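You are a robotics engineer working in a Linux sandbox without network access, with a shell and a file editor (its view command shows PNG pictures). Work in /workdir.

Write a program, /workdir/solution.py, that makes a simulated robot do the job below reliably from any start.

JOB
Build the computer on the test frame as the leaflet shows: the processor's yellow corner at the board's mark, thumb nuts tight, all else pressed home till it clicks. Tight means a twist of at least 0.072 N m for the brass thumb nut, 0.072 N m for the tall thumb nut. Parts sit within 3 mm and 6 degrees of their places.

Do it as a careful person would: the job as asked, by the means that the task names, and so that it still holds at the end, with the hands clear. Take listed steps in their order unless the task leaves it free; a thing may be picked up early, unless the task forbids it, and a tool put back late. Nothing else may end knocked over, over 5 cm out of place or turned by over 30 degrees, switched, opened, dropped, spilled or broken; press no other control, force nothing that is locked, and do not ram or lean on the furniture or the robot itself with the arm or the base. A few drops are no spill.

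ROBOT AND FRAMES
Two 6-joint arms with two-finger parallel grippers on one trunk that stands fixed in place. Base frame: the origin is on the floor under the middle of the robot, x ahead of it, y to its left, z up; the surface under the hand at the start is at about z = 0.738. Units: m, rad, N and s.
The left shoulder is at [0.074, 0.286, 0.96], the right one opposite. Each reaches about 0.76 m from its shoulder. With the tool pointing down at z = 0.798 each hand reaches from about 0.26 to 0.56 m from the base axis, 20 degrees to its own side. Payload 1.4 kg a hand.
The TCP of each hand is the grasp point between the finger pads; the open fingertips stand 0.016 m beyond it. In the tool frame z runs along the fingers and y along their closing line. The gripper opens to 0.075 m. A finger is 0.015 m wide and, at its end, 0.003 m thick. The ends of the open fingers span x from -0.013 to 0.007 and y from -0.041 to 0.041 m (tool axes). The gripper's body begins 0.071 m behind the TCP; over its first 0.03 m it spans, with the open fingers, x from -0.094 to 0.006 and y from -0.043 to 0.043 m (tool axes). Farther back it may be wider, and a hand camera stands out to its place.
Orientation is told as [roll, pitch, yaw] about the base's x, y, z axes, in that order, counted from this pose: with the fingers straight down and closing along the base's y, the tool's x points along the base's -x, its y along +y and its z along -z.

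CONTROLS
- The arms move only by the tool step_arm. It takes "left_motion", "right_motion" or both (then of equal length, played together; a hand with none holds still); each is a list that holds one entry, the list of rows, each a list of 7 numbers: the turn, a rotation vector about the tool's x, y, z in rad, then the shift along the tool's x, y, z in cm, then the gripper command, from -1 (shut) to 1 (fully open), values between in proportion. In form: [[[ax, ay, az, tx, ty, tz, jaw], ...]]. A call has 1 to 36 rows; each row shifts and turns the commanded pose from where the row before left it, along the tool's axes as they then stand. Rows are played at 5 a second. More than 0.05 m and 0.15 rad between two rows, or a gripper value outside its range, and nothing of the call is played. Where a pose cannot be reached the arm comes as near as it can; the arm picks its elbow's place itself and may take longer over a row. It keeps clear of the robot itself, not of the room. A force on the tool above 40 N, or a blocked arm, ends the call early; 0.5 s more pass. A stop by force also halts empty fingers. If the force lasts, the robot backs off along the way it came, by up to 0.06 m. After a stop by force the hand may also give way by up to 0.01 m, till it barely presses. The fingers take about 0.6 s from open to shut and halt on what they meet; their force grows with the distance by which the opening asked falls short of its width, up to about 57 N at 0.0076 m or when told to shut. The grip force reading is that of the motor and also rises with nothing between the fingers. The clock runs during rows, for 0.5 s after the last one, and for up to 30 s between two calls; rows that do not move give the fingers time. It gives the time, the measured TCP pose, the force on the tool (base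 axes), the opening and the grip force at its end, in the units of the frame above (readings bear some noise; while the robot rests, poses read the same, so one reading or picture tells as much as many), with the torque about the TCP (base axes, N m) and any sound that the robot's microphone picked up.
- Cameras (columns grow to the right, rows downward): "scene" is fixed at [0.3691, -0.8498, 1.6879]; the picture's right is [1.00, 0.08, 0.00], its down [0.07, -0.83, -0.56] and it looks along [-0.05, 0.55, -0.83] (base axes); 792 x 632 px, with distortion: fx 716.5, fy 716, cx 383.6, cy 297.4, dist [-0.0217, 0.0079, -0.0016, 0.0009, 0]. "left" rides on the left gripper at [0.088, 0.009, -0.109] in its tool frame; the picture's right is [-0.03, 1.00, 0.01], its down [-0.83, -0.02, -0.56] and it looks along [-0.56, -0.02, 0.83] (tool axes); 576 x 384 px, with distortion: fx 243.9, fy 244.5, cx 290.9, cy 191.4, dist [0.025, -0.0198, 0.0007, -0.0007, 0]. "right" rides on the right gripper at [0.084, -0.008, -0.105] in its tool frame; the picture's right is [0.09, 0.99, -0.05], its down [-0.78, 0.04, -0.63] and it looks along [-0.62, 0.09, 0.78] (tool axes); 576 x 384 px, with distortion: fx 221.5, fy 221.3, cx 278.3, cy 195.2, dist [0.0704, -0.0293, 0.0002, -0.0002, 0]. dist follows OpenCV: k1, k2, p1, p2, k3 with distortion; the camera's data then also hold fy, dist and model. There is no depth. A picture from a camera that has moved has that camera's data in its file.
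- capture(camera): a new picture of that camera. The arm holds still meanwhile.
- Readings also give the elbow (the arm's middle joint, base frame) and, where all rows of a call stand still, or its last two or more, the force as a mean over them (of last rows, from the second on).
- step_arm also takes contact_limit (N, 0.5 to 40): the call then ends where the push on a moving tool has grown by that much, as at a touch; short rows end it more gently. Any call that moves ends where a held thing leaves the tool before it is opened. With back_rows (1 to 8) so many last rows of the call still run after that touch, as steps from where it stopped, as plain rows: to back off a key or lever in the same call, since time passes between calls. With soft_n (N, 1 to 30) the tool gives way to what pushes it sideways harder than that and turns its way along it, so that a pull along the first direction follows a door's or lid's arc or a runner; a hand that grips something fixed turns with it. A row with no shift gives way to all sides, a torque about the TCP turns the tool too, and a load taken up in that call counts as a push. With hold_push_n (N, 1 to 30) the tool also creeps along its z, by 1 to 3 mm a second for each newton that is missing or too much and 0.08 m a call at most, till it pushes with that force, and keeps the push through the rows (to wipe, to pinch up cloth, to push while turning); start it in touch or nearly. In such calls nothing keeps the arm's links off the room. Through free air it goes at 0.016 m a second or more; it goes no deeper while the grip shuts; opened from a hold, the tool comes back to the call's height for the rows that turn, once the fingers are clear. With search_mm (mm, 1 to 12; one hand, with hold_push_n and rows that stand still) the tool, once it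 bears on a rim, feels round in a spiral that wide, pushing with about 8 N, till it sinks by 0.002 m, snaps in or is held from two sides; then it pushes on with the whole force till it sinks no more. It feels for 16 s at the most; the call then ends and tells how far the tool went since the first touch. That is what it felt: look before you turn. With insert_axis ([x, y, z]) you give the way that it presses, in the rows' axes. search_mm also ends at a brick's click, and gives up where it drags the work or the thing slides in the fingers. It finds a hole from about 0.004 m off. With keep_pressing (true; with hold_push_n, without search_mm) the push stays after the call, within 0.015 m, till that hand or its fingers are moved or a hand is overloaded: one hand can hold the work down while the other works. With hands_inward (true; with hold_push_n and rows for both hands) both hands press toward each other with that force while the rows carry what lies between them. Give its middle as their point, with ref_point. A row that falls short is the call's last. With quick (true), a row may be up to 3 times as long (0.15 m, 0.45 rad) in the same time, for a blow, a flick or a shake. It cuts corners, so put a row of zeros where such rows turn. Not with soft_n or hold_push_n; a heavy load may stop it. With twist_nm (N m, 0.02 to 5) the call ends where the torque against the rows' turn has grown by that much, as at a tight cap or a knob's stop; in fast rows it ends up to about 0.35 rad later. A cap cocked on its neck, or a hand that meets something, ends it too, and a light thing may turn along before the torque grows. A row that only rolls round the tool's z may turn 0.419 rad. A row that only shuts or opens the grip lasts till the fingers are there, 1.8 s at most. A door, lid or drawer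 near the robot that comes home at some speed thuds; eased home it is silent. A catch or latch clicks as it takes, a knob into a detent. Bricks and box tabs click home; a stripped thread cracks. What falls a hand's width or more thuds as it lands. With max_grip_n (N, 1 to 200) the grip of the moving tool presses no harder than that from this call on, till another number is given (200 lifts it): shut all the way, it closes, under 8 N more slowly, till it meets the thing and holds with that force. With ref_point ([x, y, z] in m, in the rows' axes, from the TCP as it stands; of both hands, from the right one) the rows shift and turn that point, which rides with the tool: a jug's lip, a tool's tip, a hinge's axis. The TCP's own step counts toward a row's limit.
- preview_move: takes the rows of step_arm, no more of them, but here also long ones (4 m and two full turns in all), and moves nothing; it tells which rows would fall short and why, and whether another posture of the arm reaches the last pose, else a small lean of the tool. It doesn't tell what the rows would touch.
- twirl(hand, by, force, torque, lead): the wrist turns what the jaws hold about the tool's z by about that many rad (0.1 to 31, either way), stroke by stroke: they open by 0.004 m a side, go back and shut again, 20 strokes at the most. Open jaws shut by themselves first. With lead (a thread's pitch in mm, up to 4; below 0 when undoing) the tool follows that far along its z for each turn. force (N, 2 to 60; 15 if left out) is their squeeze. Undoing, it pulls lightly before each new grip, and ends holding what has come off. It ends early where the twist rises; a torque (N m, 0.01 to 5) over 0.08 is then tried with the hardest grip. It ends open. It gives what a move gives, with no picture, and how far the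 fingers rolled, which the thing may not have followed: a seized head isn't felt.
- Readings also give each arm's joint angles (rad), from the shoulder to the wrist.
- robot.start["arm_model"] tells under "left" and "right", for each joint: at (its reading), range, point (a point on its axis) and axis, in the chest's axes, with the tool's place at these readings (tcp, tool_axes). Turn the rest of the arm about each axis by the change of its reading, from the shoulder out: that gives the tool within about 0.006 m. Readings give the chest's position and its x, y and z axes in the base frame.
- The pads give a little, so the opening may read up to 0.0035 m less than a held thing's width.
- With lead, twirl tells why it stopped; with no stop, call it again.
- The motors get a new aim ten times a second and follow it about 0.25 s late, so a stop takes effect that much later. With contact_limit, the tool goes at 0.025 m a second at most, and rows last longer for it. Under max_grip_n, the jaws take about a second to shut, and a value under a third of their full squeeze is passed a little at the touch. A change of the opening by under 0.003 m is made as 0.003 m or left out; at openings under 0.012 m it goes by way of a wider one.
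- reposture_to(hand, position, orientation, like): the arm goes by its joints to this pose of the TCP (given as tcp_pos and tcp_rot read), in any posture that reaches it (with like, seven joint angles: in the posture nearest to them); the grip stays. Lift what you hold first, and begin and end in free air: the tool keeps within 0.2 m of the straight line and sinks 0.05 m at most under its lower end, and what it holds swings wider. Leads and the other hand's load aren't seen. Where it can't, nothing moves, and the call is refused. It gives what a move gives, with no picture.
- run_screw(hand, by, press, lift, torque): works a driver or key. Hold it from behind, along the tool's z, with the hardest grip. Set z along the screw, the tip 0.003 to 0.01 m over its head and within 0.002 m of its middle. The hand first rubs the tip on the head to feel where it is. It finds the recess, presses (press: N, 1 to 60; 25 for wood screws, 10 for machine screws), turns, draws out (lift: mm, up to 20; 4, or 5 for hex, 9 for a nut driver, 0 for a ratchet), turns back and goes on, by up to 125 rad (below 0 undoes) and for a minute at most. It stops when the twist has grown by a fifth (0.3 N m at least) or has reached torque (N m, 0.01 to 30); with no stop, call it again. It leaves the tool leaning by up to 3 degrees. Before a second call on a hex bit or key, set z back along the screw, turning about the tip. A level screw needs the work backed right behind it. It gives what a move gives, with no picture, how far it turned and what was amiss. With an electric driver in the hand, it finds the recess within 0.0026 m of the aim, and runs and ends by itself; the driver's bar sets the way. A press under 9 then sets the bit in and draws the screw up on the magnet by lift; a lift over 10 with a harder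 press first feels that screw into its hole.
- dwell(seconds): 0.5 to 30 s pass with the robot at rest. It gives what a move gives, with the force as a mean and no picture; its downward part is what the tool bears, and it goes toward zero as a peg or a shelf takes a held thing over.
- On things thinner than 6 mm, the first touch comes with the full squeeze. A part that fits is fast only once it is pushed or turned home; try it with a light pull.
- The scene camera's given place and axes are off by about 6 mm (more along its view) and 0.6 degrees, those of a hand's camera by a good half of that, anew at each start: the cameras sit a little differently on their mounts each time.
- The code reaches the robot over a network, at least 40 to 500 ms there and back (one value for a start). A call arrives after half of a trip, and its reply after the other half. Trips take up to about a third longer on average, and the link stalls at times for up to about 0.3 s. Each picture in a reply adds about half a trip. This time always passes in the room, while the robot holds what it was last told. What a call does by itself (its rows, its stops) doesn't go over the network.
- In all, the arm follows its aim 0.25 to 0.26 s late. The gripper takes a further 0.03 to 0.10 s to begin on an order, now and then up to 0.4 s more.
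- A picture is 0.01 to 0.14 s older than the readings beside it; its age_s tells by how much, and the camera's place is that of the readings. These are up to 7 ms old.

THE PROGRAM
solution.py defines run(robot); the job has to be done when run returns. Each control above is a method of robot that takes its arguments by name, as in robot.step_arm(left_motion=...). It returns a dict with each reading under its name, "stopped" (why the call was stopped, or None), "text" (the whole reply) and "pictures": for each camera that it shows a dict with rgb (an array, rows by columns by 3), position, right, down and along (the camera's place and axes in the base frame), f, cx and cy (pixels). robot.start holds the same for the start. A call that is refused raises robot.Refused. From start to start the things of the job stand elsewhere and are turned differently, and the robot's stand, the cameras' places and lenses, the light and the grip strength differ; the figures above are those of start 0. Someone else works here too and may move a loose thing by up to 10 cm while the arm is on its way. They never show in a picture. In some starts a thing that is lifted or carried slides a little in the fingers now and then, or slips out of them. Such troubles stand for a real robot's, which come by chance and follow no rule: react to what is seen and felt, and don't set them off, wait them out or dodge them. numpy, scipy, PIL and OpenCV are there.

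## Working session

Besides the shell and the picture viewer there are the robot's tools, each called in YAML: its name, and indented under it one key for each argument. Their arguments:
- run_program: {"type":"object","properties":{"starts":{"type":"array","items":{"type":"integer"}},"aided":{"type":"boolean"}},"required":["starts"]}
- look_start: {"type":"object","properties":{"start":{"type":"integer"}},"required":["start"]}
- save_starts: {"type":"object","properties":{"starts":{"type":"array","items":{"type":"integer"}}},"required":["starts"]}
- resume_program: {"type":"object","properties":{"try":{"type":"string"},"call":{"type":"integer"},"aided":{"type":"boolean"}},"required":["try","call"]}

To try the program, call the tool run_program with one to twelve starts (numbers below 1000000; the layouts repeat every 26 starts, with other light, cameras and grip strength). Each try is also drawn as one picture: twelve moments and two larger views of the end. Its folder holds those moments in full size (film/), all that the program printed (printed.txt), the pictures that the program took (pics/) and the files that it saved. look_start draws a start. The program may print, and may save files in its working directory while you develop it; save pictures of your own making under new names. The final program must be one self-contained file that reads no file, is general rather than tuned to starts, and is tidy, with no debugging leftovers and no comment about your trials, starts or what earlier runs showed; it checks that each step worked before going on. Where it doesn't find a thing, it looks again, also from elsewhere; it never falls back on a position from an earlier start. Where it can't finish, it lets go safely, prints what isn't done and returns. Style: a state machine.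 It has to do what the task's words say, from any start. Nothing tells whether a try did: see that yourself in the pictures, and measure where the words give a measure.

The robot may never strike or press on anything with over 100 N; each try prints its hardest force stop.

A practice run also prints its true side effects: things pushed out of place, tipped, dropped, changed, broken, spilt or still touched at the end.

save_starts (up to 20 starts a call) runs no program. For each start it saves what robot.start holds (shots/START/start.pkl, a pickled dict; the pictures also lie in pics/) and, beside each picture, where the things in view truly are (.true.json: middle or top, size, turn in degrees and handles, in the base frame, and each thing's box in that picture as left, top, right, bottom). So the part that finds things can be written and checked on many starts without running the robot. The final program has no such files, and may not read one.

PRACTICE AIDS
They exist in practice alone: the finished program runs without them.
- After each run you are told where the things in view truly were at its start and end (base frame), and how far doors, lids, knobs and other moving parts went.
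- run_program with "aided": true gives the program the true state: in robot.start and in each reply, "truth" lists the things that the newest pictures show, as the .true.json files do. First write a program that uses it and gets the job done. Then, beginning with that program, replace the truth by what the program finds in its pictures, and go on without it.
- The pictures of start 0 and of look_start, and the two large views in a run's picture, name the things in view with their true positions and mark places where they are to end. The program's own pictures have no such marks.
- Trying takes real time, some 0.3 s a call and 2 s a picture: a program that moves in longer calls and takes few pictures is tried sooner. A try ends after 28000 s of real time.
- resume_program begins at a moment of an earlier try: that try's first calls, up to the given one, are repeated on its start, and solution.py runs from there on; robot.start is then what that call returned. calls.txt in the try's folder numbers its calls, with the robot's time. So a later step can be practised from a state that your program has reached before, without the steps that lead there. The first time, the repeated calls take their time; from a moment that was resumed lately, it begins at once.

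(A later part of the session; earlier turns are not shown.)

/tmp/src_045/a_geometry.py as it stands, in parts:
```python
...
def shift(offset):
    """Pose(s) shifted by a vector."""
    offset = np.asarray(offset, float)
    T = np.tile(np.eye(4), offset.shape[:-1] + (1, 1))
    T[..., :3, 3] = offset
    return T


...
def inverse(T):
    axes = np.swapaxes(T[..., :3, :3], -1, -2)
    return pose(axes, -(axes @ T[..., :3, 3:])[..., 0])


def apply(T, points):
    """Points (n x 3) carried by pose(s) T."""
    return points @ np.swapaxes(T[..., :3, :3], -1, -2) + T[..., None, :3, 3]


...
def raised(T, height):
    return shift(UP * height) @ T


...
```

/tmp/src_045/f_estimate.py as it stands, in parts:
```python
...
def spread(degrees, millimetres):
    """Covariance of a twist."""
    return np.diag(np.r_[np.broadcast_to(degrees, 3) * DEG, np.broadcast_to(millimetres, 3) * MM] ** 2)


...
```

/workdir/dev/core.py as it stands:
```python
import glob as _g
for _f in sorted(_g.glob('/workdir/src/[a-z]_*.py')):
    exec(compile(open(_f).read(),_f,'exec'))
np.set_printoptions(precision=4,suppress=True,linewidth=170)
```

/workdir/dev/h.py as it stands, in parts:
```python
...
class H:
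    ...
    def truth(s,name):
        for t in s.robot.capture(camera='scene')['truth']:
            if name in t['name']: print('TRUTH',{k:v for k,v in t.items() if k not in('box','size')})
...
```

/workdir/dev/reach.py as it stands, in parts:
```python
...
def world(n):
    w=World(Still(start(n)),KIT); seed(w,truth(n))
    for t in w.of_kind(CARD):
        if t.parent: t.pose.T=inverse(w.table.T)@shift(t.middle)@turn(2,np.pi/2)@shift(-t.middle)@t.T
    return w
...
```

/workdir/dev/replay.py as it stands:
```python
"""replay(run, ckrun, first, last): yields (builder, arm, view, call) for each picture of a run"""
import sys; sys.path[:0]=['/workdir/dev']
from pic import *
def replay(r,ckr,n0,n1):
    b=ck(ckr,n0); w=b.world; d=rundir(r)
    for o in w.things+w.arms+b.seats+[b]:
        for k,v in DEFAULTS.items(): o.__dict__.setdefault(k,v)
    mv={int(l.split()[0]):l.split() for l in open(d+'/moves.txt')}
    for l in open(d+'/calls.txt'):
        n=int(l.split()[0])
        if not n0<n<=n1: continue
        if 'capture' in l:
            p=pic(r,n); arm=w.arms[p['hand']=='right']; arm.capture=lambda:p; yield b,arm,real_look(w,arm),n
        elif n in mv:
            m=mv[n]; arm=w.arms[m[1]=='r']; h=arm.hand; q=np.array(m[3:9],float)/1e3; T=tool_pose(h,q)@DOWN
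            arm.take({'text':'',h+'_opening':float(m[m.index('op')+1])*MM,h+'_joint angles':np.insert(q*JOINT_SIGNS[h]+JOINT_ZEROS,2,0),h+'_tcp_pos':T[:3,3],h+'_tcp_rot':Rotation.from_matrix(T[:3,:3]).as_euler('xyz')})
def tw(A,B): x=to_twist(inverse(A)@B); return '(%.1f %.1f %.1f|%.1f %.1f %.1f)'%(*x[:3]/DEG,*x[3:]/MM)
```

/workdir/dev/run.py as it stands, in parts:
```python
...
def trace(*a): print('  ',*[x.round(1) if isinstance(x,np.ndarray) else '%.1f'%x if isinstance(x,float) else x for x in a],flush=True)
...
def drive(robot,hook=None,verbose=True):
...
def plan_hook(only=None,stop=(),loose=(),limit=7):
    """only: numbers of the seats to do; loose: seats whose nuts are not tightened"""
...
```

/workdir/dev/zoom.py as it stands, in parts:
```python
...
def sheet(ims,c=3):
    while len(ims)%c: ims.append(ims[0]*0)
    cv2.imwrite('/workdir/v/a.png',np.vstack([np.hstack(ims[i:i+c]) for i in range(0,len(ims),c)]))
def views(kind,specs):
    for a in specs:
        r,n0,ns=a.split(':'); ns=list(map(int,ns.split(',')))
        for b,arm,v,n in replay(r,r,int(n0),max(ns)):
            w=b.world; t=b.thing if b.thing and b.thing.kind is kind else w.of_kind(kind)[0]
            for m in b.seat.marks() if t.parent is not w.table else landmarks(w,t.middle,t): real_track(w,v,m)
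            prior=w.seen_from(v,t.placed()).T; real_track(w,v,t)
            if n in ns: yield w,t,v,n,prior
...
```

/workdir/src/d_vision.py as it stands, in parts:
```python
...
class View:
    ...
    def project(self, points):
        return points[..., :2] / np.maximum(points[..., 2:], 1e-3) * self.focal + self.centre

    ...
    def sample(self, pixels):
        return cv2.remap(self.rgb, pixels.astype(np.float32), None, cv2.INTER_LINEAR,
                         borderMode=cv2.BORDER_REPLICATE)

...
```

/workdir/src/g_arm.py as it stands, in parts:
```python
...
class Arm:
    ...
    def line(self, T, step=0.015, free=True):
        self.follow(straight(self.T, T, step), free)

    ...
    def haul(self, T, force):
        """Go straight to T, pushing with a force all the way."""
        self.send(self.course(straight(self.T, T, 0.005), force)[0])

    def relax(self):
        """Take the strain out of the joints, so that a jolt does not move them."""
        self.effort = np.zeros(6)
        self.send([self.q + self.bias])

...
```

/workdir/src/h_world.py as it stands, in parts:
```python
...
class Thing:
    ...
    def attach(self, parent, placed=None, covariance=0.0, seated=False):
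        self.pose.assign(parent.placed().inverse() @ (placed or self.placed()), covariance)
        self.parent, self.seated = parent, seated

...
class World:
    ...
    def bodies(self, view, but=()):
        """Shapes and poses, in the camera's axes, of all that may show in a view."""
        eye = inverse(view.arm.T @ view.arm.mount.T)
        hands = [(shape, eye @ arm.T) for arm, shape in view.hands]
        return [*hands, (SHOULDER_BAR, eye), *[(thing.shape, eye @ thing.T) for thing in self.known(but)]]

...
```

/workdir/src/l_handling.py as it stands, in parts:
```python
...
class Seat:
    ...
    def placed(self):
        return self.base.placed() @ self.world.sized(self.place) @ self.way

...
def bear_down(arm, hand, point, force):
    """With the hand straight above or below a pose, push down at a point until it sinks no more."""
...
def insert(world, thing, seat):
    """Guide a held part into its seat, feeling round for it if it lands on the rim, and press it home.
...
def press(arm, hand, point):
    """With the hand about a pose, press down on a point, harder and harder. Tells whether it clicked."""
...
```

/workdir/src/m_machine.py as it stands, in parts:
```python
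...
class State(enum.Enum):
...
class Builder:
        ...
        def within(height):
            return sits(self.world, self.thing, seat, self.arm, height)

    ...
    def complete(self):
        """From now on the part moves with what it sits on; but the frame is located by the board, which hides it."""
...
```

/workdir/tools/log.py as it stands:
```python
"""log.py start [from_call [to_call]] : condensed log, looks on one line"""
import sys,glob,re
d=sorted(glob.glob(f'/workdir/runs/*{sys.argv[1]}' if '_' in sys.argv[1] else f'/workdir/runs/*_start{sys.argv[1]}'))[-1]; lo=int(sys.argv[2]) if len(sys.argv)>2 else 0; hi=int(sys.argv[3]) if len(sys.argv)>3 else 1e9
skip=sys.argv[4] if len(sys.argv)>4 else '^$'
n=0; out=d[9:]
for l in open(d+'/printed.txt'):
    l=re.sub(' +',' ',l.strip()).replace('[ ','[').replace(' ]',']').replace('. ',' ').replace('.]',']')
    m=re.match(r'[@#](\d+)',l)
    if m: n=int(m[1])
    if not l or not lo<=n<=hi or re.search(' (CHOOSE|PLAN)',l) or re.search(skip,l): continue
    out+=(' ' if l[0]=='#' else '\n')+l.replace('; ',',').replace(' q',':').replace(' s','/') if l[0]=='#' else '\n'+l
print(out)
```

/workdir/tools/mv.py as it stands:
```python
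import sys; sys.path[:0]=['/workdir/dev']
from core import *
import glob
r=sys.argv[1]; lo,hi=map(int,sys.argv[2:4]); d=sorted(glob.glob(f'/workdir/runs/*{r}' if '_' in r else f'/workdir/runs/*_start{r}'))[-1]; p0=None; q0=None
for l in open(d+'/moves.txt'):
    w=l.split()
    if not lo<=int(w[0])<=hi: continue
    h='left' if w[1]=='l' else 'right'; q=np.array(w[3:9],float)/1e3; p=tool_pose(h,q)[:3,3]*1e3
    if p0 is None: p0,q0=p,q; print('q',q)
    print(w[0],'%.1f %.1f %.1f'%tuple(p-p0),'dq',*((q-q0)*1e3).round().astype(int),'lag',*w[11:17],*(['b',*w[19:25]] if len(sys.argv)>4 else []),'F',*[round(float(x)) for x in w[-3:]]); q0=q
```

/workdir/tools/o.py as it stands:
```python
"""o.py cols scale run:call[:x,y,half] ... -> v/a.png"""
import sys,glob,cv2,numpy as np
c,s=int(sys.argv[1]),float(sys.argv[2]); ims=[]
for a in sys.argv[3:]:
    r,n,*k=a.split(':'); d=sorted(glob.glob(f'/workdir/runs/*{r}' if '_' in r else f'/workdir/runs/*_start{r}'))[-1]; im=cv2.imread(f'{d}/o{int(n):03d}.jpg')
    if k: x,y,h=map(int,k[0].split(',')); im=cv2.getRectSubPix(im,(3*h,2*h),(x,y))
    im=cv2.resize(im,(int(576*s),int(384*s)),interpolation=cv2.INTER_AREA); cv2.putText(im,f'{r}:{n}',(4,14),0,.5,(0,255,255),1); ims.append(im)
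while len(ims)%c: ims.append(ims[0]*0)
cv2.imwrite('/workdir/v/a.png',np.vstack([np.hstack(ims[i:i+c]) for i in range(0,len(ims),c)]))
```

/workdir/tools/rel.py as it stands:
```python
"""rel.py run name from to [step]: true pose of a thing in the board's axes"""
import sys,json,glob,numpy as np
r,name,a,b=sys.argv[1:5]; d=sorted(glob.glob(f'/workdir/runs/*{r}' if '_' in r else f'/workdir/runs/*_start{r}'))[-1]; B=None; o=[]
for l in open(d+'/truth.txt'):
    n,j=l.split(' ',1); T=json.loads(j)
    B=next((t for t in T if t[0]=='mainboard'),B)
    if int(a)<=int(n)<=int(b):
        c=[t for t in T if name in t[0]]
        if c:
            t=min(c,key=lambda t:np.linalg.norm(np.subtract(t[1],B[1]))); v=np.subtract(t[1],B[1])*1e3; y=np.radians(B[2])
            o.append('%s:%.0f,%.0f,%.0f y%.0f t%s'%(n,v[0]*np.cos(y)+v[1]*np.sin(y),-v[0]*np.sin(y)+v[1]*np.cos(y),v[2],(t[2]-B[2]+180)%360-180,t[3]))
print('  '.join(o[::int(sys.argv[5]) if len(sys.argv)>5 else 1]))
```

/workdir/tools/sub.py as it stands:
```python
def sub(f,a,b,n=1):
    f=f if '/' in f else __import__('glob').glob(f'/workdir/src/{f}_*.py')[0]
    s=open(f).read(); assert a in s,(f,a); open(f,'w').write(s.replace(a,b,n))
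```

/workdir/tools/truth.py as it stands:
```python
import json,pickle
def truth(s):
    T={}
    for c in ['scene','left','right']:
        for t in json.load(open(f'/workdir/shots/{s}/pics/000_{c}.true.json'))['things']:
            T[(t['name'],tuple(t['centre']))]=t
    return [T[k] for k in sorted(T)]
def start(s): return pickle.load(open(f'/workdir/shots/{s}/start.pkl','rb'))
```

View /workdir/v/a.png

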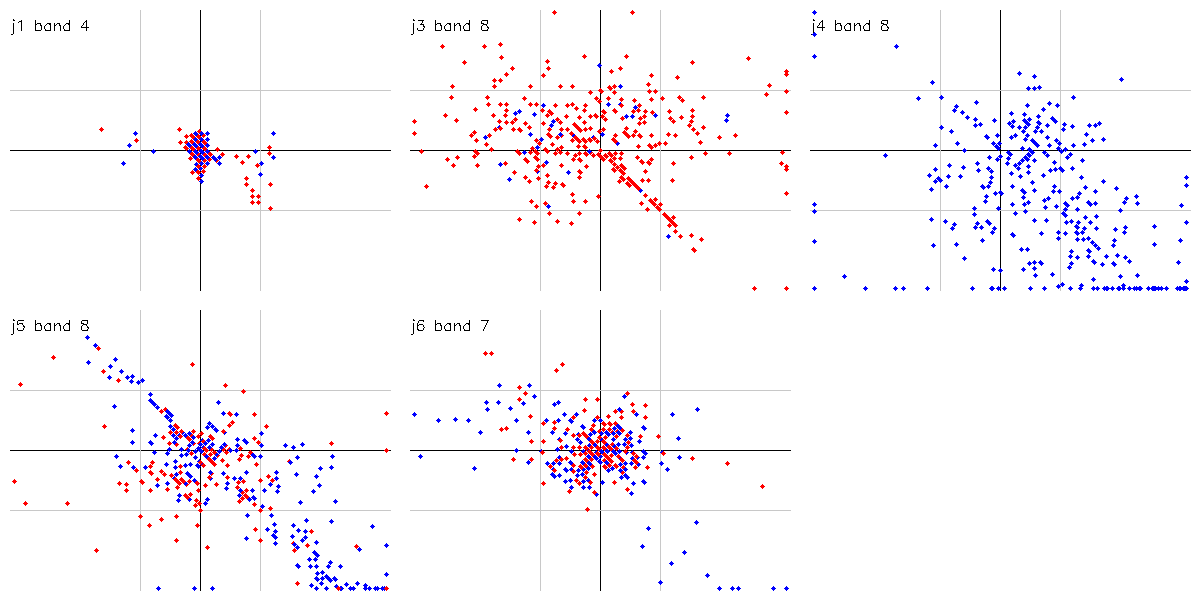

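```bash
cd /workdir && cat > /tmp/a.py <<'EOF'
import glob,re
for d in sorted(glob.glob('runs/0[45]*_*')):
    try: L=open(d+'/printed.txt').read().split('\n')
    except: continue
    out=[]; cur=None
    for l in L:
        if l.startswith('@'):
            w=l.split(); cur=w[3] if 'processor' in l else None
            if cur=='TAKE': out.append('|'+re.sub(r'\[.*?\]','',w[6]) if len(w)>6 else '|')
            if cur=='INSERT': out.append(0)
        elif cur:
            s=l.strip()
            if s.startswith('held'): out.append('h'+s.split(']')[0].split()[-1].strip('['))
            elif s.startswith('peck') and isinstance(out[-1],int): out[-1]+=1; z=s.split(']')[0].split()[-1]
            elif s.startswith('sits'): v=[float(x) for x in re.findall(r'-?\d+\.?\d*',s)]; out.append('z%s s%.0f,%.1f,%.1f'%(z,(v[0]**2+v[1]**2)**.5,(v[3]**2+v[4]**2)**.5,v[5]))
            elif re.match(r'\w+: ',s): out.append('FAIL:'+s[10:32])
    if out: print(d[5:8],d[-3:],*out)
EOF
python3 /tmp/a.py | cut -c1-170
```

```text
045 t16 |R40= h0.1 1 z0.9 s13,1.8,1.0
048 260 |R0= FAIL:right arm was stopped: |R10= h-0.8 6 z1.5 s25,0.4,1.5
051 264 |L30= h0.3 1 z0.3 s9,0.1,0.4
053 264 |L30= h-3. 2 z2.4 s14,0.7,0.9
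053 265 |R-10= h0.7 1 z0. s9,0.2,-0.1
053 280 |R0_R40= FAIL:jaws stopped at 30.8 m |R0_R40= h-0.3 |R40= h1.7 1 z1.1 s50,1.5,0.9
054 274 |R50= FAIL:lear way for the right FAIL:lear way for the right FAIL:lear way for the right |R50= h1.2 0 FAIL: clear way for the rig FAIL:ay leads on with the p |R4
054 280 |R0_L30= FAIL:right arm was stopped: |R0_L30= h-0.3 |L30= FAIL:left arm was stopped:  |L40= h1.2 5 z1.8 s22,0.1,0.4
054 283 |L40= h0.8 1 z0.4 s10,0.8,0.6
054 289 |L30= h-1.1 3 z1.9 s14,1.1,1.0
055 274 |R50= h-0.2 1 z1.2 s12,0.7,0.5
055 283 |L30= FAIL:jaws stopped at 0.0 mm |L0= FAIL:jaws stopped at 33.4 m |L0= h-2.8 1 z3.2 s6,0.5,1.5 z3.2 s31,0.4,0.6
055 313 |L20= FAIL:left arm was stopped:  |L20= h-0.8 5 z-1. s33,0.1,1.0
055 314 |L0_L30= h-1.7 |L30= h1. 1 z-0.2 s13,0.3,0.1
055 319 |L20= h-0.3 1 z0.9 s11,0.3,0.6
055 320 |R0_L30= h-0.7 |L30= h0.9 0 FAIL:e left arm was stopped |L40= h0.9 1 z0.1 s17,0.4,-0.0
056 313 |L20= h0.5 3 z1.1 s21,0.8,1.9 z1.1 s21,0.5,1.5
056 319 |L20= FAIL:processor lies otherwi |L20= h-1.5 1 z2.3 s17,0.1,0.6
056 321 |R40= h-1.5 3 z3.1 s22,0.9,2.5 z3.1 s60,2.0,1.5
056 322 |L0= h-1.7 2 z1.9 s9,0.4,1.3
056 324 |R40= h-0. 2 z1.1 s18,1.2,0.9
056 325 |L0= h-1.4 28 FAIL:e processor does not g 5 z2. s61,0.5,-0.3
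```

```bash
cd /workdir && cat > /tmp/p.py <<'EOF'
import sys; sys.path.insert(0,'tools')
from sub import sub
sub('l','''def press_home(world, thing):
''','''def rub(arm, hand, T):
    """Work a part at T off any guide on which it has caught, with the fingertips going to and fro on its top."""
    bear_down(arm, hand, T[:3, 3], 4)
    hand = raised(hand, (arm.T - hand)[2, 3])
    for axis, (place, pull) in itertools.product((0, 1, 0), ((3, 2), (-3, -2), (0, 1))):
        arm.haul(shift(place * MM * T[:3, axis]) @ hand, pull * T[:3, axis] - 4 * UP)
        trace('rub', (arm.T - hand)[:3, 3] @ T[:3, :3] * 1e3)  #DBG
    arm.relax()


def press_home(world, thing):
''')
sub('l','''    press(arm, aim(), apply(aim(), leg.grasp.bite[None])[0])
''','''    if thing.kind is PROCESSOR:
        rub(arm, aim(), thing.T)
    else:
        press(arm, aim(), apply(aim(), leg.grasp.bite[None])[0])
''')
sub('l','''    for a, g in np.argwhere(np.isfinite(costs)):
        costs[a, g] += 0.4''','''    for a, g in np.argwhere(np.isfinite(costs) & thing.kind.clicks):
        costs[a, g] += 0.4''')
sub('l','plunge = min(0.5 + 0.5 * sum(thing.failures.values()), 1.5)','plunge = min(0.7 + 0.5 * sum(thing.failures.values()), 1.5)')
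sub('m','''        if kind.clicks:
            if any(map(clicked, self.world.arms)):
                return self.complete()
            if seat.presses < 3 and within(entered + 1.5 * MM):
                return State.PRESS
''','''        if kind.clicks and any(map(clicked, self.world.arms)):
            return self.complete()
        if kind in (PROCESSOR, STORAGE, FAN) and not seat.presses:
            return State.PRESS
        if kind.clicks:
            if seat.presses < 3 and within(entered + 1.5 * MM):
                return State.PRESS
''')
sub('m','''        self.seat.presses += 1
        self.arm = press_home(self.world, self.thing)
''','''        thing, seat = self.thing, self.seat
        if not thing.kind.handed:
            thing.attach(seat.base, seat.placed() @ shift(0.3 * thing.kind.mouth * UP), spread(2, (1, 1, 1.5)))
        seat.presses += 1
        self.arm = press_home(self.world, thing)
''')
EOF
python3 /tmp/p.py; grep -E "^@" runs/056_start321/printed.txt | grep -iE "proc|heat" | head -12; grep -E "^@" runs/056_start313/printed.txt | grep -iE "stor" | head -8; cat dev/stub_nonuts.py
```

```text
@102 t197 real295 PLAN processor 
@102 t197 real295 TAKE processor 1.6 R40[0,0,1]=
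@116 t210 real305 INSERT processor 
@135 t242 real340 CHECK processor 
@170 t284 real377 PLAN heat sink 
@170 t284 real378 TAKE heat sink 1.2 R40[0,0,22]=
@182 t297 real387 INSERT heat sink 
@193 t314 real408 CHECK heat sink 
@198 t323 real415 RECOVER heat sink 
@203 t328 real418 FIND heat sink 
@207 t337 real425 PLAN heat sink 
@207 t337 real426 TAKE heat sink 1.4 R40[0,0,22]=
@149 t271 real345 PLAN storage module 
@149 t271 real345 TAKE storage module 3.7 R50[0,0,10]=
@171 t294 real360 INSERT storage module 
@190 t325 real398 CHECK storage module 
@196 t342 real409 RECOVER storage module 
@200 t347 real412 FIND storage module 
@204 t356 real419 PLAN storage module 
@204 t356 real419 TAKE storage module 5.5 R50[0,0,10]=
import sys; sys.path[:0]=['/workdir/dev']
from run import *
def run(robot): drive(robot,plan_hook([0,5,6,7,10,11,12,13,14,15]))
```

```bash
cd /workdir && cat > tools/st.sh <<'EOF'
#!/bin/bash
# stub without nuts that ends after seat $1
cat > /workdir/solution.py <<E
import sys; sys.path[:0]=['/workdir/dev']
from run import *
def run(robot): drive(robot,plan_hook([k for k in [0,5,6,7,10,11,12,13,14,15] if k<=$1]))
E
EOF
chmod +x tools/st.sh; tools/st.sh 7; python3 -c "
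import sys; sys.path[:0]=['dev']
import core"
```

```text
(no output)
```

resume_program:
  try: "056_start321"
  call: 135
  aided: true

```text
start 321: the program ran to its end; ended at 334 s after 81 calls; force stops 0; side effects: the hand isn't clear of tc sink; picture: runs/057_start321/film.png
truly, at the start (base frame, m): test frame middle [0.56, -0.034, 0.751], turned 162.0 degrees; mainboard middle [0.633, 0.217, 0.749], turned 174.0 degrees; processor middle [0.541, -0.552, 0.746], turned 75.0 degrees; heat sink middle [0.397, -0.347, 0.751], turned -128.0 degrees; brass thumb nut middle [0.319, -0.398, 0.74], turned -92.0 degrees; brass thumb nut middle [0.465, 0.138, 0.74], turned -169.0 degrees; brass thumb nut middle [0.427, 0.203, 0.74], turned 49.0 degrees; brass thumb nut middle [0.48, 0.233, 0.74], turned -111.0 degrees; storage module middle [0.416, -0.464, 0.74], turned -104.0 degrees; tall thumb nut middle [0.335, -0.493, 0.739], turned -171.0 degrees; tall thumb nut middle [0.383, -0.016, 0.739], turned 52.0 degrees; cooling fan middle [0.387, -0.192, 0.74], turned -31.0 degrees; fan guard middle [0.69, -0.408, 0.738], turned 77.0 degrees; memory module middle [0.58, -0.3, 0.753], turned -116.0 degrees; memory module middle [0.609, -0.314, 0.753], turned 64.0 degrees; network card middle [0.338, -0.252, 0.738], turned 154.0 degrees
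truly, at the end (base frame, m): test frame middle [0.56, -0.034, 0.751], turned 162.0 degrees; mainboard middle [0.56, -0.034, 0.774], turned 162.0 degrees; processor middle [0.561, -0.047, 0.765], turned 162.0 degrees; heat sink middle [0.561, -0.047, 0.785], turned 163.0 degrees; brass thumb nut middle [0.319, -0.398, 0.74], turned -92.0 degrees; brass thumb nut middle [0.465, 0.138, 0.74], turned -169.0 degrees; brass thumb nut middle [0.427, 0.203, 0.74], turned 49.0 degrees; brass thumb nut middle [0.48, 0.233, 0.74], turned -111.0 degrees; storage module middle [0.492, -0.028, 0.767], turned -18.0 degrees; tall thumb nut middle [0.383, -0.016, 0.739], turned 52.0 degrees; cooling fan middle [0.387, -0.192, 0.74], turned -31.0 degrees; fan guard middle [0.69, -0.408, 0.738], turned 77.0 degrees; memory module middle [0.58, -0.3, 0.753], turned -116.0 degrees; memory module middle [0.609, -0.314, 0.753], turned 64.0 degrees; network card middle [0.338, -0.252, 0.738], turned 154.0 degrees; yellow boot stick middle [0.531, -0.298, 0.758], turned 59.0 degrees
```

```bash
cd /workdir && python3 tools/log.py 321 135 220 | cut -c1-150 | sed -n '1,16p;$p'; python3 tools/rel.py 057_start321 processor 135 175 1 | cut -c1-200; python3 tools/log.py 321 200 220 | tail -6 | cut -c1-150
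```

```text
runs/057_start321
@135 t242 real0 CHECK processor
@135 t242 real0 PRESS processor
presser R 30.0 0.0 1.0 #138 r mainb:65/9,proce:69/5
rub [1.6 -0.8 1.4]
rub [-3.3 -0.1 0.2]
rub [-1.5 -1.3 1]
rub [-1.4 4.5 0.1]
rub [0 -1.5 -0.6]
rub [-0.2 0.6 -0.1]
rub [4 0.2 0.7]
rub [-2.3 1 -0.7]
rub [-0.5 -0.6 0.3]
@154 t264 real17 CHECK processor #155 r mainb:65/4,test:77/11,proce:64/128
sits [-23.1 8.5 53.7 1.7 1.9 1.6] #157 r mainb:66/3,test:57/33,proce:73/7
sits [-22.1 27.2 16.9 0.6 0.4 0.5]
END @216 t334 real87
138:-4,10,-8 y0 t4  155:-5,12,-9 y0 t0  157:-5,12,-9 y0 t0  159:-5,12,-9 y0 t0  162:-5,12,-9 y0 t0  167:-5,12,-9 y0 t0  171:-5,12,-9 y0 t0  173:-5,12,-9 y0 t0  175:-5,12,-9 y0 t0
held [-0.5 -0.7 -0.4] cinf
@204 t316 real61 INSERT heat sink #206 r mainb:60/22,test:57/17,heat:51/4 #208 r mainb:58/18,test -,heat:52/26 #212 r mainb:58/13,test -,heat:49/14
peck 0.0 0.0 [12.5 9.9 3.1 -0.3 -0.5 0.1]
@215 t334 real86 CHECK heat sink #216 r mainb:59/2,test:59/8,heat:58/2
sits [10.6 5 26.7 -0.4 0.2 -0.3]
END @216 t334 real87
```

```bash
cd /workdir && grep -E "^@" runs/056_start324/printed.txt | sed -n '/@341/,/@1010/p' | grep -vE "CHOOSE|PLAN" | cut -c1-110; python3 tools/log.py 324 400 520 | cut -c1-170 | head -40; python3 tools/rel.py 056_start324 memory 437 600 5 | cut -c1-900
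```

```text
@341 t496 real594 SLIDE slotted stand 
@359 t526 real620 TAKE memory module 15.8 R35[0,0,25]=L-130[-45,0,19]=R-90[45,0,19]=L35[-45,0,25]=
@378 t552 real640 HAND_OVER memory module 
@401 t577 real665 HAND_OVER memory module 
@418 t608 real693 HAND_OVER memory module 
@437 t639 real721 INSERT memory module 
@632 t842 real1042 RECOVER memory module 
@640 t858 real1057 INSERT memory module 
@838 t1066 real1396 RECOVER memory module 
@846 t1081 real1409 HAND_OVER memory module 
@867 t1108 real1433 HAND_OVER memory module 
@888 t1134 real1458 INSERT memory module 
@981 t1243 real1620 CHECK memory module 
@982 t1243 real1621 PRESS memory module 
@997 t1266 real1639 CHECK memory module 
@997 t1266 real1639 TAKE memory module 9.9 R50[0,0,23]=L-90[45,0,19]=R-5[0,0,25]=
@1015 t1290 real1658 HAND_OVER memory module 
@1032 t1308 real1675 HAND_OVER memory module 
@1049 t1334 real1698 INSERT memory module 
@1068 t1362 real1728 CHECK memory module 
@1068 t1362 real1728 TAKE boot stick 0.3 R20[0,0,33]=
@1082 t1376 real1737 INSERT boot stick 
@1100 t1398 real1768 CHECK boot stick 
@1100 t1398 real1770 TAKE network card 6.1 R-90[4,26,22]=L40[0,-5,36]=
@1114 t1414 real1781 HAND_OVER network card 
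@1134 t1438 real1805 INSERT network card 
@1154 t1464 real1838 CHECK network card 
@1154 t1464 real1838 TIDY network card 
@1154 t1464 real1839 SLIDE slotted stand 
@1174 t1495 real1859 TIDY slotted stand 
@1174 t1495 real1859 FINISH slotted stand 
runs/056_start324 #400 l memor:63/3 #401 r memor:76/5
@401 t577 real665 HAND_OVER memory module #404 l memor:41/8 #406 r memor:77/3 #408 r memor:73/5 #410 r memor:72/4 #412 r memor:72/5 #417 r memor:63/4 #418 l memor:46/9
@418 t608 real693 HAND_OVER memory module #421 r memor:74/4 #423 l memor:63/10 #425 l memor:68/5 #428 l memor:64/1 #431 l memor:63/3 #436 l memor:54/2 #437 r memor:71/2
@437 t639 real721 INSERT memory module
witness 2.7 #442 r mainb:73/1,test:75/2,memor:60/7 #443 l mainb:64/2,test:69/17,memor:64/3 #446 l mainb:57/3,test:61/9,memor:66/3 #448 l mainb:55/3,test:60/10,memor:65/6 
peck 0.0 0.0 [-4.4 -13.3 -1.2 2.7 -0.1 5.5] #454 l mainb:52/5,test:61/12,memor:65/1
peck -0.0 0.0 [0.3 -11 -2.2 1.4 0.1 5]
witness 2.8 #458 r mainb:72/0,test:73/5,memor:57/32 #459 l mainb:54/3,test:62/6,memor:67/11
peck 0.0 -0.0 [-21.8 -27.5 -62.5 0.8 -3.9 6.2] #462 r mainb:71/1,test:74/9,memor:59/20 #463 l mainb:54/17,test:62/8,memor:60/11
peck 0.0 0.0 [-2.9 -6.8 -11 0.5 2.2 8] #465 r mainb:71/1,test:74/8,memor:61/10 #466 l mainb:56/4,test:63/5,memor:61/5 #469 r mainb:68/1,test:74/5,memor:60/6 #470 l mainb:
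peck -0.0 -0.0 [-2.4 -9.1 0.3 0.5 1.8 8] #472 r mainb:69/2,test:74/4,memor:62/11 #473 l mainb:55/5,test:63/3,memor:62/5 #476 r mainb:68/1,test:74/4,memor:62/6 #477 l main
peck 0.0 -0.0 [1.1 -9.7 -3.8 0 0.4 8.1] #479 r mainb:68/2,test:75/4,memor:62/7 #480 l mainb:55/3,test:63/2,memor:62/5 #483 r mainb:71/0,test:74/5,memor:61/2 #484 l mainb:
peck -0.1 0.4 [4.3 -1.6 6.4 -2.3 1.2 7.7] #486 r mainb:71/2,test:74/3,memor:63/5 #487 l mainb:56/2,test:64/3,memor:60/3 #490 r mainb:68/2,test:75/4,memor:64/7 #491 l main
peck -0.3 -0.6 [-5.9 -9.9 -1.2 1.7 -0.3 7.9] #493 r mainb:68/1,test:75/5,memor:63/9 #494 l mainb:54/7,test:61/7,memor:61/4 #497 r mainb:68/1,test:74/5,memor:62/10 #498 l 
peck 0.7 0.3 [7.8 -5.3 -1.3 -0.9 1.3 7.8] #500 r mainb:72/1,test:74/3,memor:62/9 #501 l mainb:54/3,test:61/1,memor:62/4 #504 r mainb:72/1,test:75/3,memor:61/2 #505 l main
peck -0.8 0.3 [-1.5 -11.7 0.1 0.6 -1.2 7.7] #507 r mainb:72/1,test:74/2,memor:62/6 #508 l mainb:56/3,test:63/1,memor:59/3 #511 r mainb:70/1,test:74/3,memor:63/9 #512 l ma
peck 0.0 -0.0 [5.9 -4.2 2.7 -0.8 0.6 7.7] #514 r mainb:67/1,test:74/3,memor:61/6 #515 l mainb:56/4,test:62/4,memor:60/3 #518 r mainb:72/1,test:75/2,memor:61/6 #519 l main
peck 0.3 1.1 [2.8 -0.2 -1.3 -2.8 -1.2 7.5]
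437:-64,-100,161 y-22 t42  451:3,-33,8 y0 t1  463:-0,-28,9 y3 t2  472:-0,-28,9 y3 t2  480:-0,-30,9 y3 t2  490:1,-30,9 y3 t1  498:-2,-28,9 y3 t2  507:0,-31,9 y3 t2  515:-1,-29,9 y3 t2  525:3,-29,10 y3 t2  533:-1,-28,9 y4 t2  542:-1,-32,9 y3 t2  550:2,-27,9 y3 t2  565:5,-34,9 y4 t2  573:3,-28,10 y3 t2  582:-1,-29,9 y4 t2  590:0,-29,9 y3 t2  600:1,-29,10 y3 t2
```

```bash
cd /workdir && python3 tools/o.py 2 0.55 056_start324:454 056_start324:458 056_start324:473 056_start324:472; python3 - <<'EOF'
import json
for l in open('/workdir/runs/056_start324/truth.txt'):
    n,j=l.split(' ',1)
    if 440<int(n)<474: print(n,[(t[0][:5],[round(x*1e3,1) for x in t[1]],t[2],t[3]) for t in json.loads(j) if t[0][:5] in('mainb',) or t[0][:5]=='memor' and t[1][2]>.765])
EOF
python3 tools/mv.py 056_start324 449 472
```

```text
442 [('mainb', [557.0, -25.0, 788.0], -71.0, 0), ('memor', [526.0, -34.0, 853.0], -70.0, 1), ('memor', [637.0, -285.0, 769.0], 57.0, 3)]
443 [('mainb', [557.0, -25.0, 788.0], -71.0, 0), ('memor', [526.0, -34.0, 853.0], -70.0, 1), ('memor', [637.0, -285.0, 769.0], 57.0, 3)]
446 [('mainb', [557.0, -25.0, 788.0], -71.0, 0), ('memor', [526.0, -33.0, 810.0], -70.0, 0), ('memor', [637.0, -285.0, 769.0], 57.0, 3)]
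448 [('mainb', [557.0, -25.0, 788.0], -71.0, 0), ('memor', [528.0, -35.0, 799.0], -70.0, 0), ('memor', [637.0, -285.0, 769.0], 57.0, 3)]
451 [('mainb', [557.0, -25.0, 788.0], -71.0, 0), ('memor', [527.0, -39.0, 796.0], -71.0, 1), ('memor', [637.0, -285.0, 769.0], 57.0, 3)]
454 [('mainb', [557.0, -25.0, 788.0], -71.0, 0), ('memor', [527.0, -38.0, 796.0], -71.0, 2), ('memor', [637.0, -285.0, 769.0], 57.0, 3)]
458 [('mainb', [557.0, -25.0, 788.0], -71.0, 0), ('memor', [526.0, -37.0, 796.0], -71.0, 1), ('memor', [637.0, -285.0, 769.0], 57.0, 3)]
459 [('mainb', [557.0, -25.0, 788.0], -71.0, 0), ('memor', [526.0, -37.0, 796.0], -71.0, 1), ('memor', [637.0, -285.0, 769.0], 57.0, 3)]
462 [('mainb', [558.0, -25.0, 788.0], -70.0, 0), ('memor', [532.0, -34.0, 797.0], -67.0, 2), ('memor', [637.0, -285.0, 769.0], 57.0, 3)]
463 [('mainb', [558.0, -25.0, 788.0], -70.0, 0), ('memor', [532.0, -34.0, 797.0], -67.0, 2), ('memor', [637.0, -285.0, 769.0], 57.0, 3)]
465 [('mainb', [558.0, -25.0, 788.0], -70.0, 0), ('memor', [532.0, -34.0, 797.0], -67.0, 2), ('memor', [637.0, -285.0, 769.0], 57.0, 3)]
466 [('mainb', [558.0, -25.0, 788.0], -70.0, 0), ('memor', [532.0, -34.0, 797.0], -67.0, 2), ('memor', [637.0, -285.0, 769.0], 57.0, 3)]
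469 [('mainb', [558.0, -25.0, 788.0], -70.0, 0), ('memor', [532.0, -34.0, 798.0], -67.0, 2), ('memor', [637.0, -285.0, 769.0], 57.0, 3)]
470 [('mainb', [558.0, -25.0, 788.0], -70.0, 0), ('memor', [532.0, -34.0, 798.0], -67.0, 2), ('memor', [637.0, -285.0, 769.0], 57.0, 3)]
472 [('mainb', [558.0, -25.0, 788.0], -70.0, 0), ('memor', [532.0, -34.0, 797.0], -67.0, 2), ('memor', [637.0, -285.0, 769.0], 57.0, 3)]
473 [('mainb', [558.0, -25.0, 788.0], -70.0, 0), ('memor', [532.0, -34.0, 797.0], -67.0, 2), ('memor', [637.0, -285.0, 769.0], 57.0, 3)]
q [-0.509  0.875 -0.271 -1.098 -0.394 -0.646]
449 0.0 0.0 0.0 dq 0 0 0 0 0 0 lag -1 27 7 22 13 0 F 3 -2 3
450 -1.3 -0.4 -1.2 dq -2 1 2 0 1 2 lag 1 38 17 52 26 -1 F -6 3 5
452 -0.8 0.9 -0.4 dq 1 -4 4 -1 4 -5 lag -1 25 7 21 13 0 F -6 3 3
453 0.3 2.9 -1.6 dq 4 1 3 -4 1 0 lag -5 38 17 51 30 -1 F 4 -1 7
455 -0.3 4.0 -0.9 dq 1 -2 -1 8 0 -2 lag 0 24 9 15 16 -1 F -9 4 3
456 -0.6 3.9 -1.1 dq -1 0 0 1 2 0 lag 0 39 19 45 29 -1 F -1 0 5
457 -95.6 -76.5 33.6 dq 1183 -569 1169 -1144 44 449 lag -2 0 11 -5 -2 -2 F 1 0 4
460 2.7 4.7 2.1 dq -1195 553 -1151 1114 20 -396 lag 1 31 4 23 7 0 F -3 2 4
461 2.2 5.1 1.3 dq 0 1 0 2 1 1 lag -5 42 12 55 21 1 F -6 3 6
464 0.3 5.9 -0.8 dq -3 2 1 7 8 -2 lag 2 79 42 112 46 0 F -1 0 11
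467 1.4 3.5 2.2 dq 0 -8 9 -19 -7 13 lag 0 27 17 11 10 -2 F 5 -3 7
468 0.8 3.6 1.2 dq -1 2 -1 3 2 -2 lag 1 35 26 43 20 -1 F -1 1 5
471 -0.2 5.3 -0.8 dq -1 2 1 5 9 0 lag 1 78 42 114 44 -1 F -1 0 11
```

View /workdir/v/a.png

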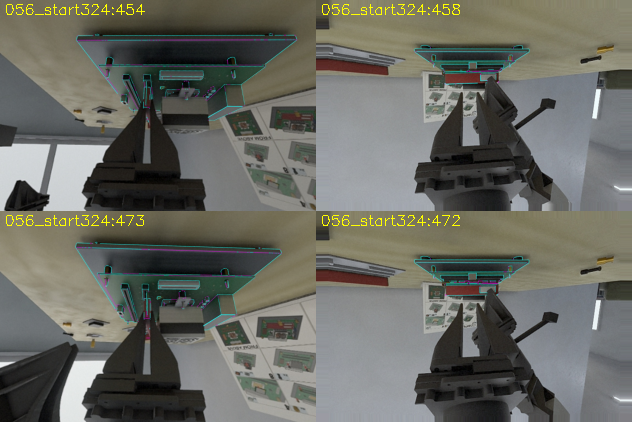

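```bash
cd /workdir && python3 tools/o.py 2 1.0 056_start324:454:540,330,150 056_start324:473:540,330,150
```

```text
(no output)
```

View /workdir/v/a.png

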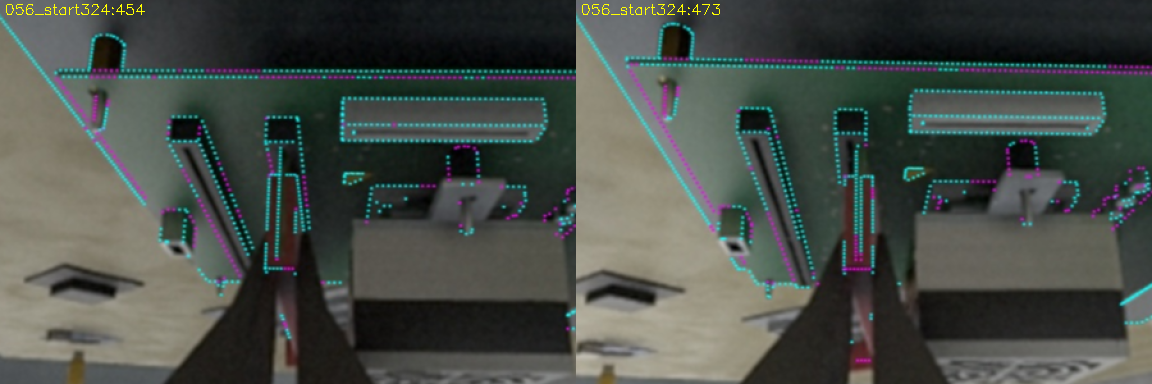

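```bash
cd /workdir && cat > tools/pk.py <<'EOF'
"""pecks of an insertion: estimate beside the truth. run name from to"""
import sys,re,json,glob,numpy as np
r,name,lo,hi=sys.argv[1],sys.argv[2],int(sys.argv[3]),int(sys.argv[4])
d=sorted(glob.glob(f'/workdir/runs/*{r}' if '_' in r else f'/workdir/runs/*_start{r}'))[-1]
T={int(l.split(' ',1)[0]):json.loads(l.split(' ',1)[1]) for l in open(d+'/truth.txt')}; n=0
for l in open(d+'/printed.txt'):
    s=l.strip()
    if s.startswith('#'): n=int(s[1:].split()[0])
    if s.startswith('peck') and lo<=n<=hi:
        v=[float(x) for x in re.findall(r'-?\d+\.?\d*',s)][2:]; out=''
        b=[t for t in T[n] if t[0]=='mainboard']; m=[t for t in T[n] if name in t[0]]
        if b and m:
            b=b[0]; m=min(m,key=lambda t:np.hypot(*np.subtract(t[1],b[1])[:2])-8*t[1][2]); a=np.radians(b[2]); p=np.subtract(m[1],b[1])*1e3
            out='true %.0f %.0f %.0f y%d t%d'%(p[0]*np.cos(a)+p[1]*np.sin(a),p[1]*np.cos(a)-p[0]*np.sin(a),p[2],(m[2]-b[2]+90)%180-90,m[3])
        print(n,'est rot %.1f %.1f %.1f'%tuple(np.degrees(v[:3])/1e3),'pos',*v[3:],out)
EOF
python3 tools/pk.py 056_start324 memory 640 1070 | awk 'NR<9 || NR%3==0 || NR>28'
```

```text
653 est rot 1.1 1.6 -0.0 pos 2.8 2.9 6.5 true 4 -27 14 y3 t5
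656 est rot 0.9 0.1 0.5 pos -0.5 4.5 1.7 true 0 -26 9 y3 t6
662 est rot -0.1 -7.6 -0.1 pos 3.7 -0.6 12.3 true 2 -30 13 y3 t7
669 est rot 0.5 -0.5 0.1 pos 1.3 -0.2 8.0 true 2 -30 9 y3 t1
676 est rot 1.0 -0.2 -0.1 pos 0.2 0.9 7.8 true 0 -29 9 y3 t2
683 est rot 0.9 -0.0 0.3 pos 0.5 -0.2 8.2 true 1 -30 9 y3 t1
690 est rot 1.4 0.0 0.2 pos -1.5 0.3 8.2 true -1 -30 9 y3 t2
697 est rot 1.0 -0.2 0.1 pos 0.3 -0.6 8.3 true 0 -31 9 y3 t2
704 est rot 1.5 0.3 0.3 pos -1.1 1.5 8.1 true -1 -28 9 y3 t2
725 est rot 0.4 -0.8 -0.1 pos 0.8 -0.0 8.6 true 1 -30 10 y3 t1
746 est rot 0.6 -0.8 0.0 pos -0.2 -0.3 8.5 true -1 -31 10 y3 t1
767 est rot 0.4 -0.6 0.5 pos -1.1 -1.0 8.3 true -1 -32 9 y3 t1
788 est rot 0.6 -0.4 0.2 pos 0.3 -0.6 8.3 true 0 -31 9 y3 t1
809 est rot 0.9 -0.3 0.2 pos 1.6 0.0 8.3 true 2 -30 9 y3 t2
831 est rot -0.3 -0.1 0.1 pos 1.6 2.0 7.9 true 3 -28 10 y3 t1
904 est rot -0.1 -0.2 -0.5 pos 1.9 -1.3 7.9 true 1 -31 9 y3 t1
910 est rot 0.7 -0.1 -0.2 pos 1.7 2.0 7.7 true 1 -28 9 y3 t2
917 est rot 0.8 -0.2 -0.3 pos 2.3 1.8 7.6 true 1 -28 9 y3 t2
925 est rot 1.1 -0.3 -0.3 pos 2.3 2.3 7.9 true 1 -28 9 y3 t2
932 est rot 0.9 -0.0 -0.3 pos 1.2 1.0 7.5 true 0 -29 9 y3 t2
939 est rot 0.8 -0.2 -0.4 pos -0.4 1.0 8.6 true -2 -29 9 y2 t2
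946 est rot 0.5 -0.5 -0.6 pos 0.7 -0.3 9.1 true -1 -31 9 y2 t1
954 est rot 0.0 -0.4 -0.1 pos -0.9 0.0 8.9 true -2 -30 9 y2 t1
962 est rot 0.5 2.8 1.4 pos -1.0 2.6 5.0 true -2 -29 9 y3 t1
966 est rot 0.2 -1.4 0.7 pos 1.4 -1.9 8.7 true 1 -35 12 y0 t3
974 est rot 0.3 -0.1 -0.3 pos -0.7 -0.3 5.2 true -1 -34 8 y-1 t1
978 est rot 0.4 -0.0 -0.0 pos -1.8 -0.1 2.7 true -1 -33 5 y0 t1
1057 est rot 0.0 -0.6 -0.2 pos 0.9 0.4 2.1 true -0 -33 4 y0 t0
```

```bash
cd /workdir && cat dev/zoom.py dev/reg.py; python3 - <<'EOF'
import sys; sys.path[:0]=['tools']
from truth import truth
for n in (12,0,3):
    T=truth(n); print([(t['name'][:6],t['size']) for t in T if t['name'][:4] in('memo','main')][:2])
EOF
python3 tools/o.py 2 1.0 056_start324:442:560,330,170 056_start324:472:560,250,170
```

```text
"""zoom.py KIND run:n0:call,call ... : crops round a part, model edges dotted"""
import sys; sys.path[:0]=['/workdir/dev']
from replay import *
def crop(v,S,T,W=520,dots=True,others=()):
    p=v.project(apply(T,S.corners)); c=((p.min(0)+p.max(0))/2).round(); h=int(max(np.ptp(p[:,0])/3,np.ptp(p[:,1])/2)/2+3); k=W/(6*h+1)
    im=cv2.resize(cv2.getRectSubPix(np.uint8(255*(v.rgb[:,:,::-1].clip(0,255)/255)**.6),(6*h+1,4*h+1),tuple(map(float,c))),None,fx=k,fy=k,interpolation=2)
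    if dots:
        for x in Outline(v,S,T,others,2,150).pixels: cv2.circle(im,tuple(((x-c+(3*h+.5,2*h+.5))*k).round().astype(int).tolist()),1,(255,255,0),-1)
    return cv2.resize(im,(W,W*2//3))
def sheet(ims,c=3):
    while len(ims)%c: ims.append(ims[0]*0)
    cv2.imwrite('/workdir/v/a.png',np.vstack([np.hstack(ims[i:i+c]) for i in range(0,len(ims),c)]))
def views(kind,specs):
    for a in specs:
        r,n0,ns=a.split(':'); ns=list(map(int,ns.split(',')))
        for b,arm,v,n in replay(r,r,int(n0),max(ns)):
            w=b.world; t=b.thing if b.thing and b.thing.kind is kind else w.of_kind(kind)[0]
            for m in b.seat.marks() if t.parent is not w.table else landmarks(w,t.middle,t): real_track(w,v,m)
            prior=w.seen_from(v,t.placed()).T; real_track(w,v,t)
            if n in ns: yield w,t,v,n,prior
if __name__=='__main__':
    ims=[]
    for w,t,v,n,prior in views(getattr(core,sys.argv[1]),sys.argv[2:]):
        f=w.last[0]; print(n,'q%.2f s%.0f'%(f.quality,w.last[1]),tw(prior,f.pose)); ims.append(crop(v,t.shape,f.pose,others=w.bodies(v,[t])))
    sheet(ims)
"""surprises of one kind over all logged TAKE/INSERT/CHECK segments, for model variants"""
import sys,re; sys.path[:0]=['/workdir/dev']
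from replay import *
def segments(kind,pat='05[4-9]',states=('TAKE','INSERT','CHECK')):
    for d in sorted(glob.glob(f'/workdir/runs/{pat}*')):
        L=[l.split() for l in open(d+'/printed.txt') if l.startswith('@')]
        for a,b in zip(L,L[1:]):
            if a[3] in states and ' '.join(a[4:]).startswith(kind.name): yield d.split('/')[-1],a[3],int(a[0][1:]),int(b[0][1:])
def collect(kind,**k):
    """(state, view, prior, doubt, others, size, held): first views of each segment"""
    out=[]
    for r,st,n0,n1 in segments(kind,**k):
        for i,(b,arm,v,n) in enumerate(replay(r,r,n0,n1)):
            w=b.world; t=b.thing if b.thing and b.thing.kind is kind else w.of_kind(kind)[0]
            if not t.found: break
            for m in b.seat.marks() if st!='TAKE' else landmarks(w,t.middle,t): real_track(w,v,m)
            s=w.seen_from(v,t.placed()); out.append((st,f'{r[-3:]}:{n}',v,s.T,2*w.belief.covariance(s.J)+spread(.3,.5),w.bodies(v,[t]),w.size,t.freedom()))
            if st!='TAKE' or i==2: break
    return out
def score(C,shape,show=False):
    R={}
    for st,n,v,T,doubt,others,size,free in C:
        f=search(v,shape.scaled(size),T,doubt+spread(2,2),others)
        if f.length<15: continue
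        up=(v.arm.camera().T@f.pose)[:3,2]; R.setdefault(st,[]).append((f.quality,angle_from_up(up)/DEG))
        if show and R[st][-1][1]>4: print(st,n,np.round(R[st][-1],2),end='; ')
    return ' | '.join('%s n%d q%.2f tilt med %.1f p90 %.1f max %.1f'%(k,len(x),np.mean(x,0)[0],*np.percentile(np.array(x)[:,1],(50,90,100))) for k,x in R.items())
[('mainbo', [0.158, 0.158, 0.029]), ('memory', [0.123, 0.006, 0.031])]
[('mainbo', [0.161, 0.161, 0.03]), ('memory', [0.126, 0.007, 0.031])]
[('mainbo', [0.161, 0.161, 0.03]), ('memory', [0.126, 0.007, 0.031])]
```

View /workdir/v/a.png

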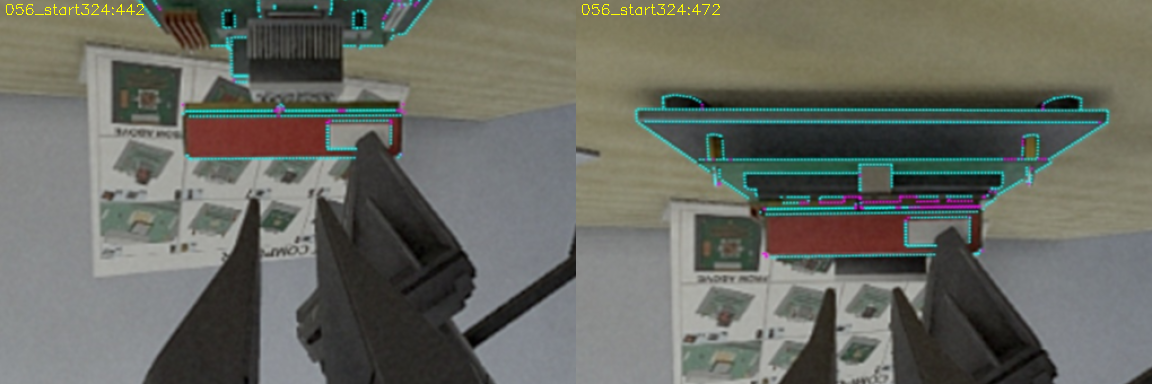

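```bash
cd /workdir && cat > /tmp/a.py <<'EOF'
import sys; sys.path[:0]=['/workdir/dev']
from zoom import *
import re
specs=[]
for d in sorted(glob.glob('runs/05[3-6]_*')):
    cur=None; wit=False
    for l in open(d+'/printed.txt'):
        s=l.strip()
        if l.startswith('@'): cur=int(l.split()[0][1:]) if 'INSERT memory' in l else None
        elif cur and s.startswith('witness'): wit=True
        elif cur and wit and s.startswith('#'): specs.append(f"{d[5:]}:{cur}:{s[1:].split()[0]}"); cur=None; wit=False
print(len(specs)); ims=[]; C=[]
for w,t,v,n,prior in views(MEMORY,specs):
    if v.arm.hand==t.parent.hand: continue
    f=w.last[0]; T=f.pose; eye=inverse(T)[:3,3]; print(n,'q%.2f'%f.quality,(eye*1e3).round(),tw(prior,T))
    C.append((v,T,prior,w.bodies(v,[t]),w.size))
    x,z=np.meshgrid(np.arange(-72,72,.25),np.arange(37,-4,-.25)); P=np.stack([x,0*x+np.sign(eye[1])*3.45,z],-1)*MM*w.size
    im=v.sample(v.project(apply(T,P.reshape(-1,3))).reshape(*x.shape,2)); im=np.uint8(255*(im[:,:,::-1].clip(0,255)/255)**.6).copy()
    for zz in range(0,36,5): cv2.line(im,(0,4*(37-zz)),(12,4*(37-zz)),(255,255,0)); cv2.line(im,(280,4*(37-zz)),(292,4*(37-zz)),(255,255,0))
    for xx in range(-70,71,10): cv2.line(im,(4*(xx+72),0),(4*(xx+72),10),(255,255,0))
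    ims.append(im)
pickle.dump([(v.rgb,{k:x for k,x in v.__dict__.items() if k not in('hands','arm')},T,p,o,s) for v,T,p,o,s in C],open('data/memside.pkl','wb'))
sheet(ims[:8],2)
EOF
python3 /tmp/a.py
```

```text
20
1768 q0.32 [-28. 244.  72.] (0.2 1.1 0.5|-3.9 1.6 -0.5)
1867 q0.35 [-39. 252.  63.] (1.2 6.4 -0.4|-4.8 -0.4 -5.1)
2008 q0.47 [-33. 267. 159.] (-0.1 -0.3 0.1|-2.9 1.8 0.2)
706 q0.76 [ 102. -272.  110.] (-0.7 1.2 -0.6|-1.7 -2.6 0.4)
346 q0.67 [ 36. 244.  78.] (0.3 0.8 0.4|1.3 0.2 1.9)
413 q0.67 [ 40. 243.  79.] (0.3 1.6 0.6|-1.9 0.3 1.1)
464 q0.67 [ -44. -235.  202.] (-0.5 -0.1 0.1|-0.3 -0.8 -0.2)
408 q0.76 [ 19. 294. 118.] (-0.4 0.2 -0.1|-2.8 0.3 -0.9)
491 q0.67 [  34. -270.  159.] (-0.7 -0.6 -0.5|-0.6 -2.7 2.0)
370 q0.67 [  28. -286.  133.] (-3.4 0.1 -0.7|0.0 -0.9 0.5)
459 q0.60 [ -50. -276.  149.] (-0.5 0.7 -0.7|-0.0 -0.4 -0.0)
408 q0.69 [ -9. 255.  65.] (0.3 0.1 0.2|-0.3 -1.9 -0.0)
456 q0.77 [-35. 276. 147.] (0.1 -0.3 0.2|2.9 -1.3 -0.9)
420 q0.60 [ -58. -269.  149.] (-1.9 -0.2 -0.6|-1.0 -0.2 -0.4)
465 q0.64 [ -61. -273.  145.] (-2.4 0.3 -0.3|2.4 0.5 0.9)
362 q0.75 [-31. 279. 144.] (0.2 0.9 1.1|-0.8 -2.7 1.7)
453 q0.74 [-33. 275. 147.] (-0.1 -0.1 -0.1|-3.4 -1.1 -0.4)
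442 q0.61 [   7. -257.   38.] (-1.2 -0.4 -0.5|0.5 -2.7 -0.3)
644 q0.67 [  17. -253.   32.] (-2.7 1.6 -2.4|0.5 -2.6 -1.2)
892 q0.60 [  43. -235.   80.] (-0.6 -1.2 -0.7|0.4 -4.2 2.8)
```

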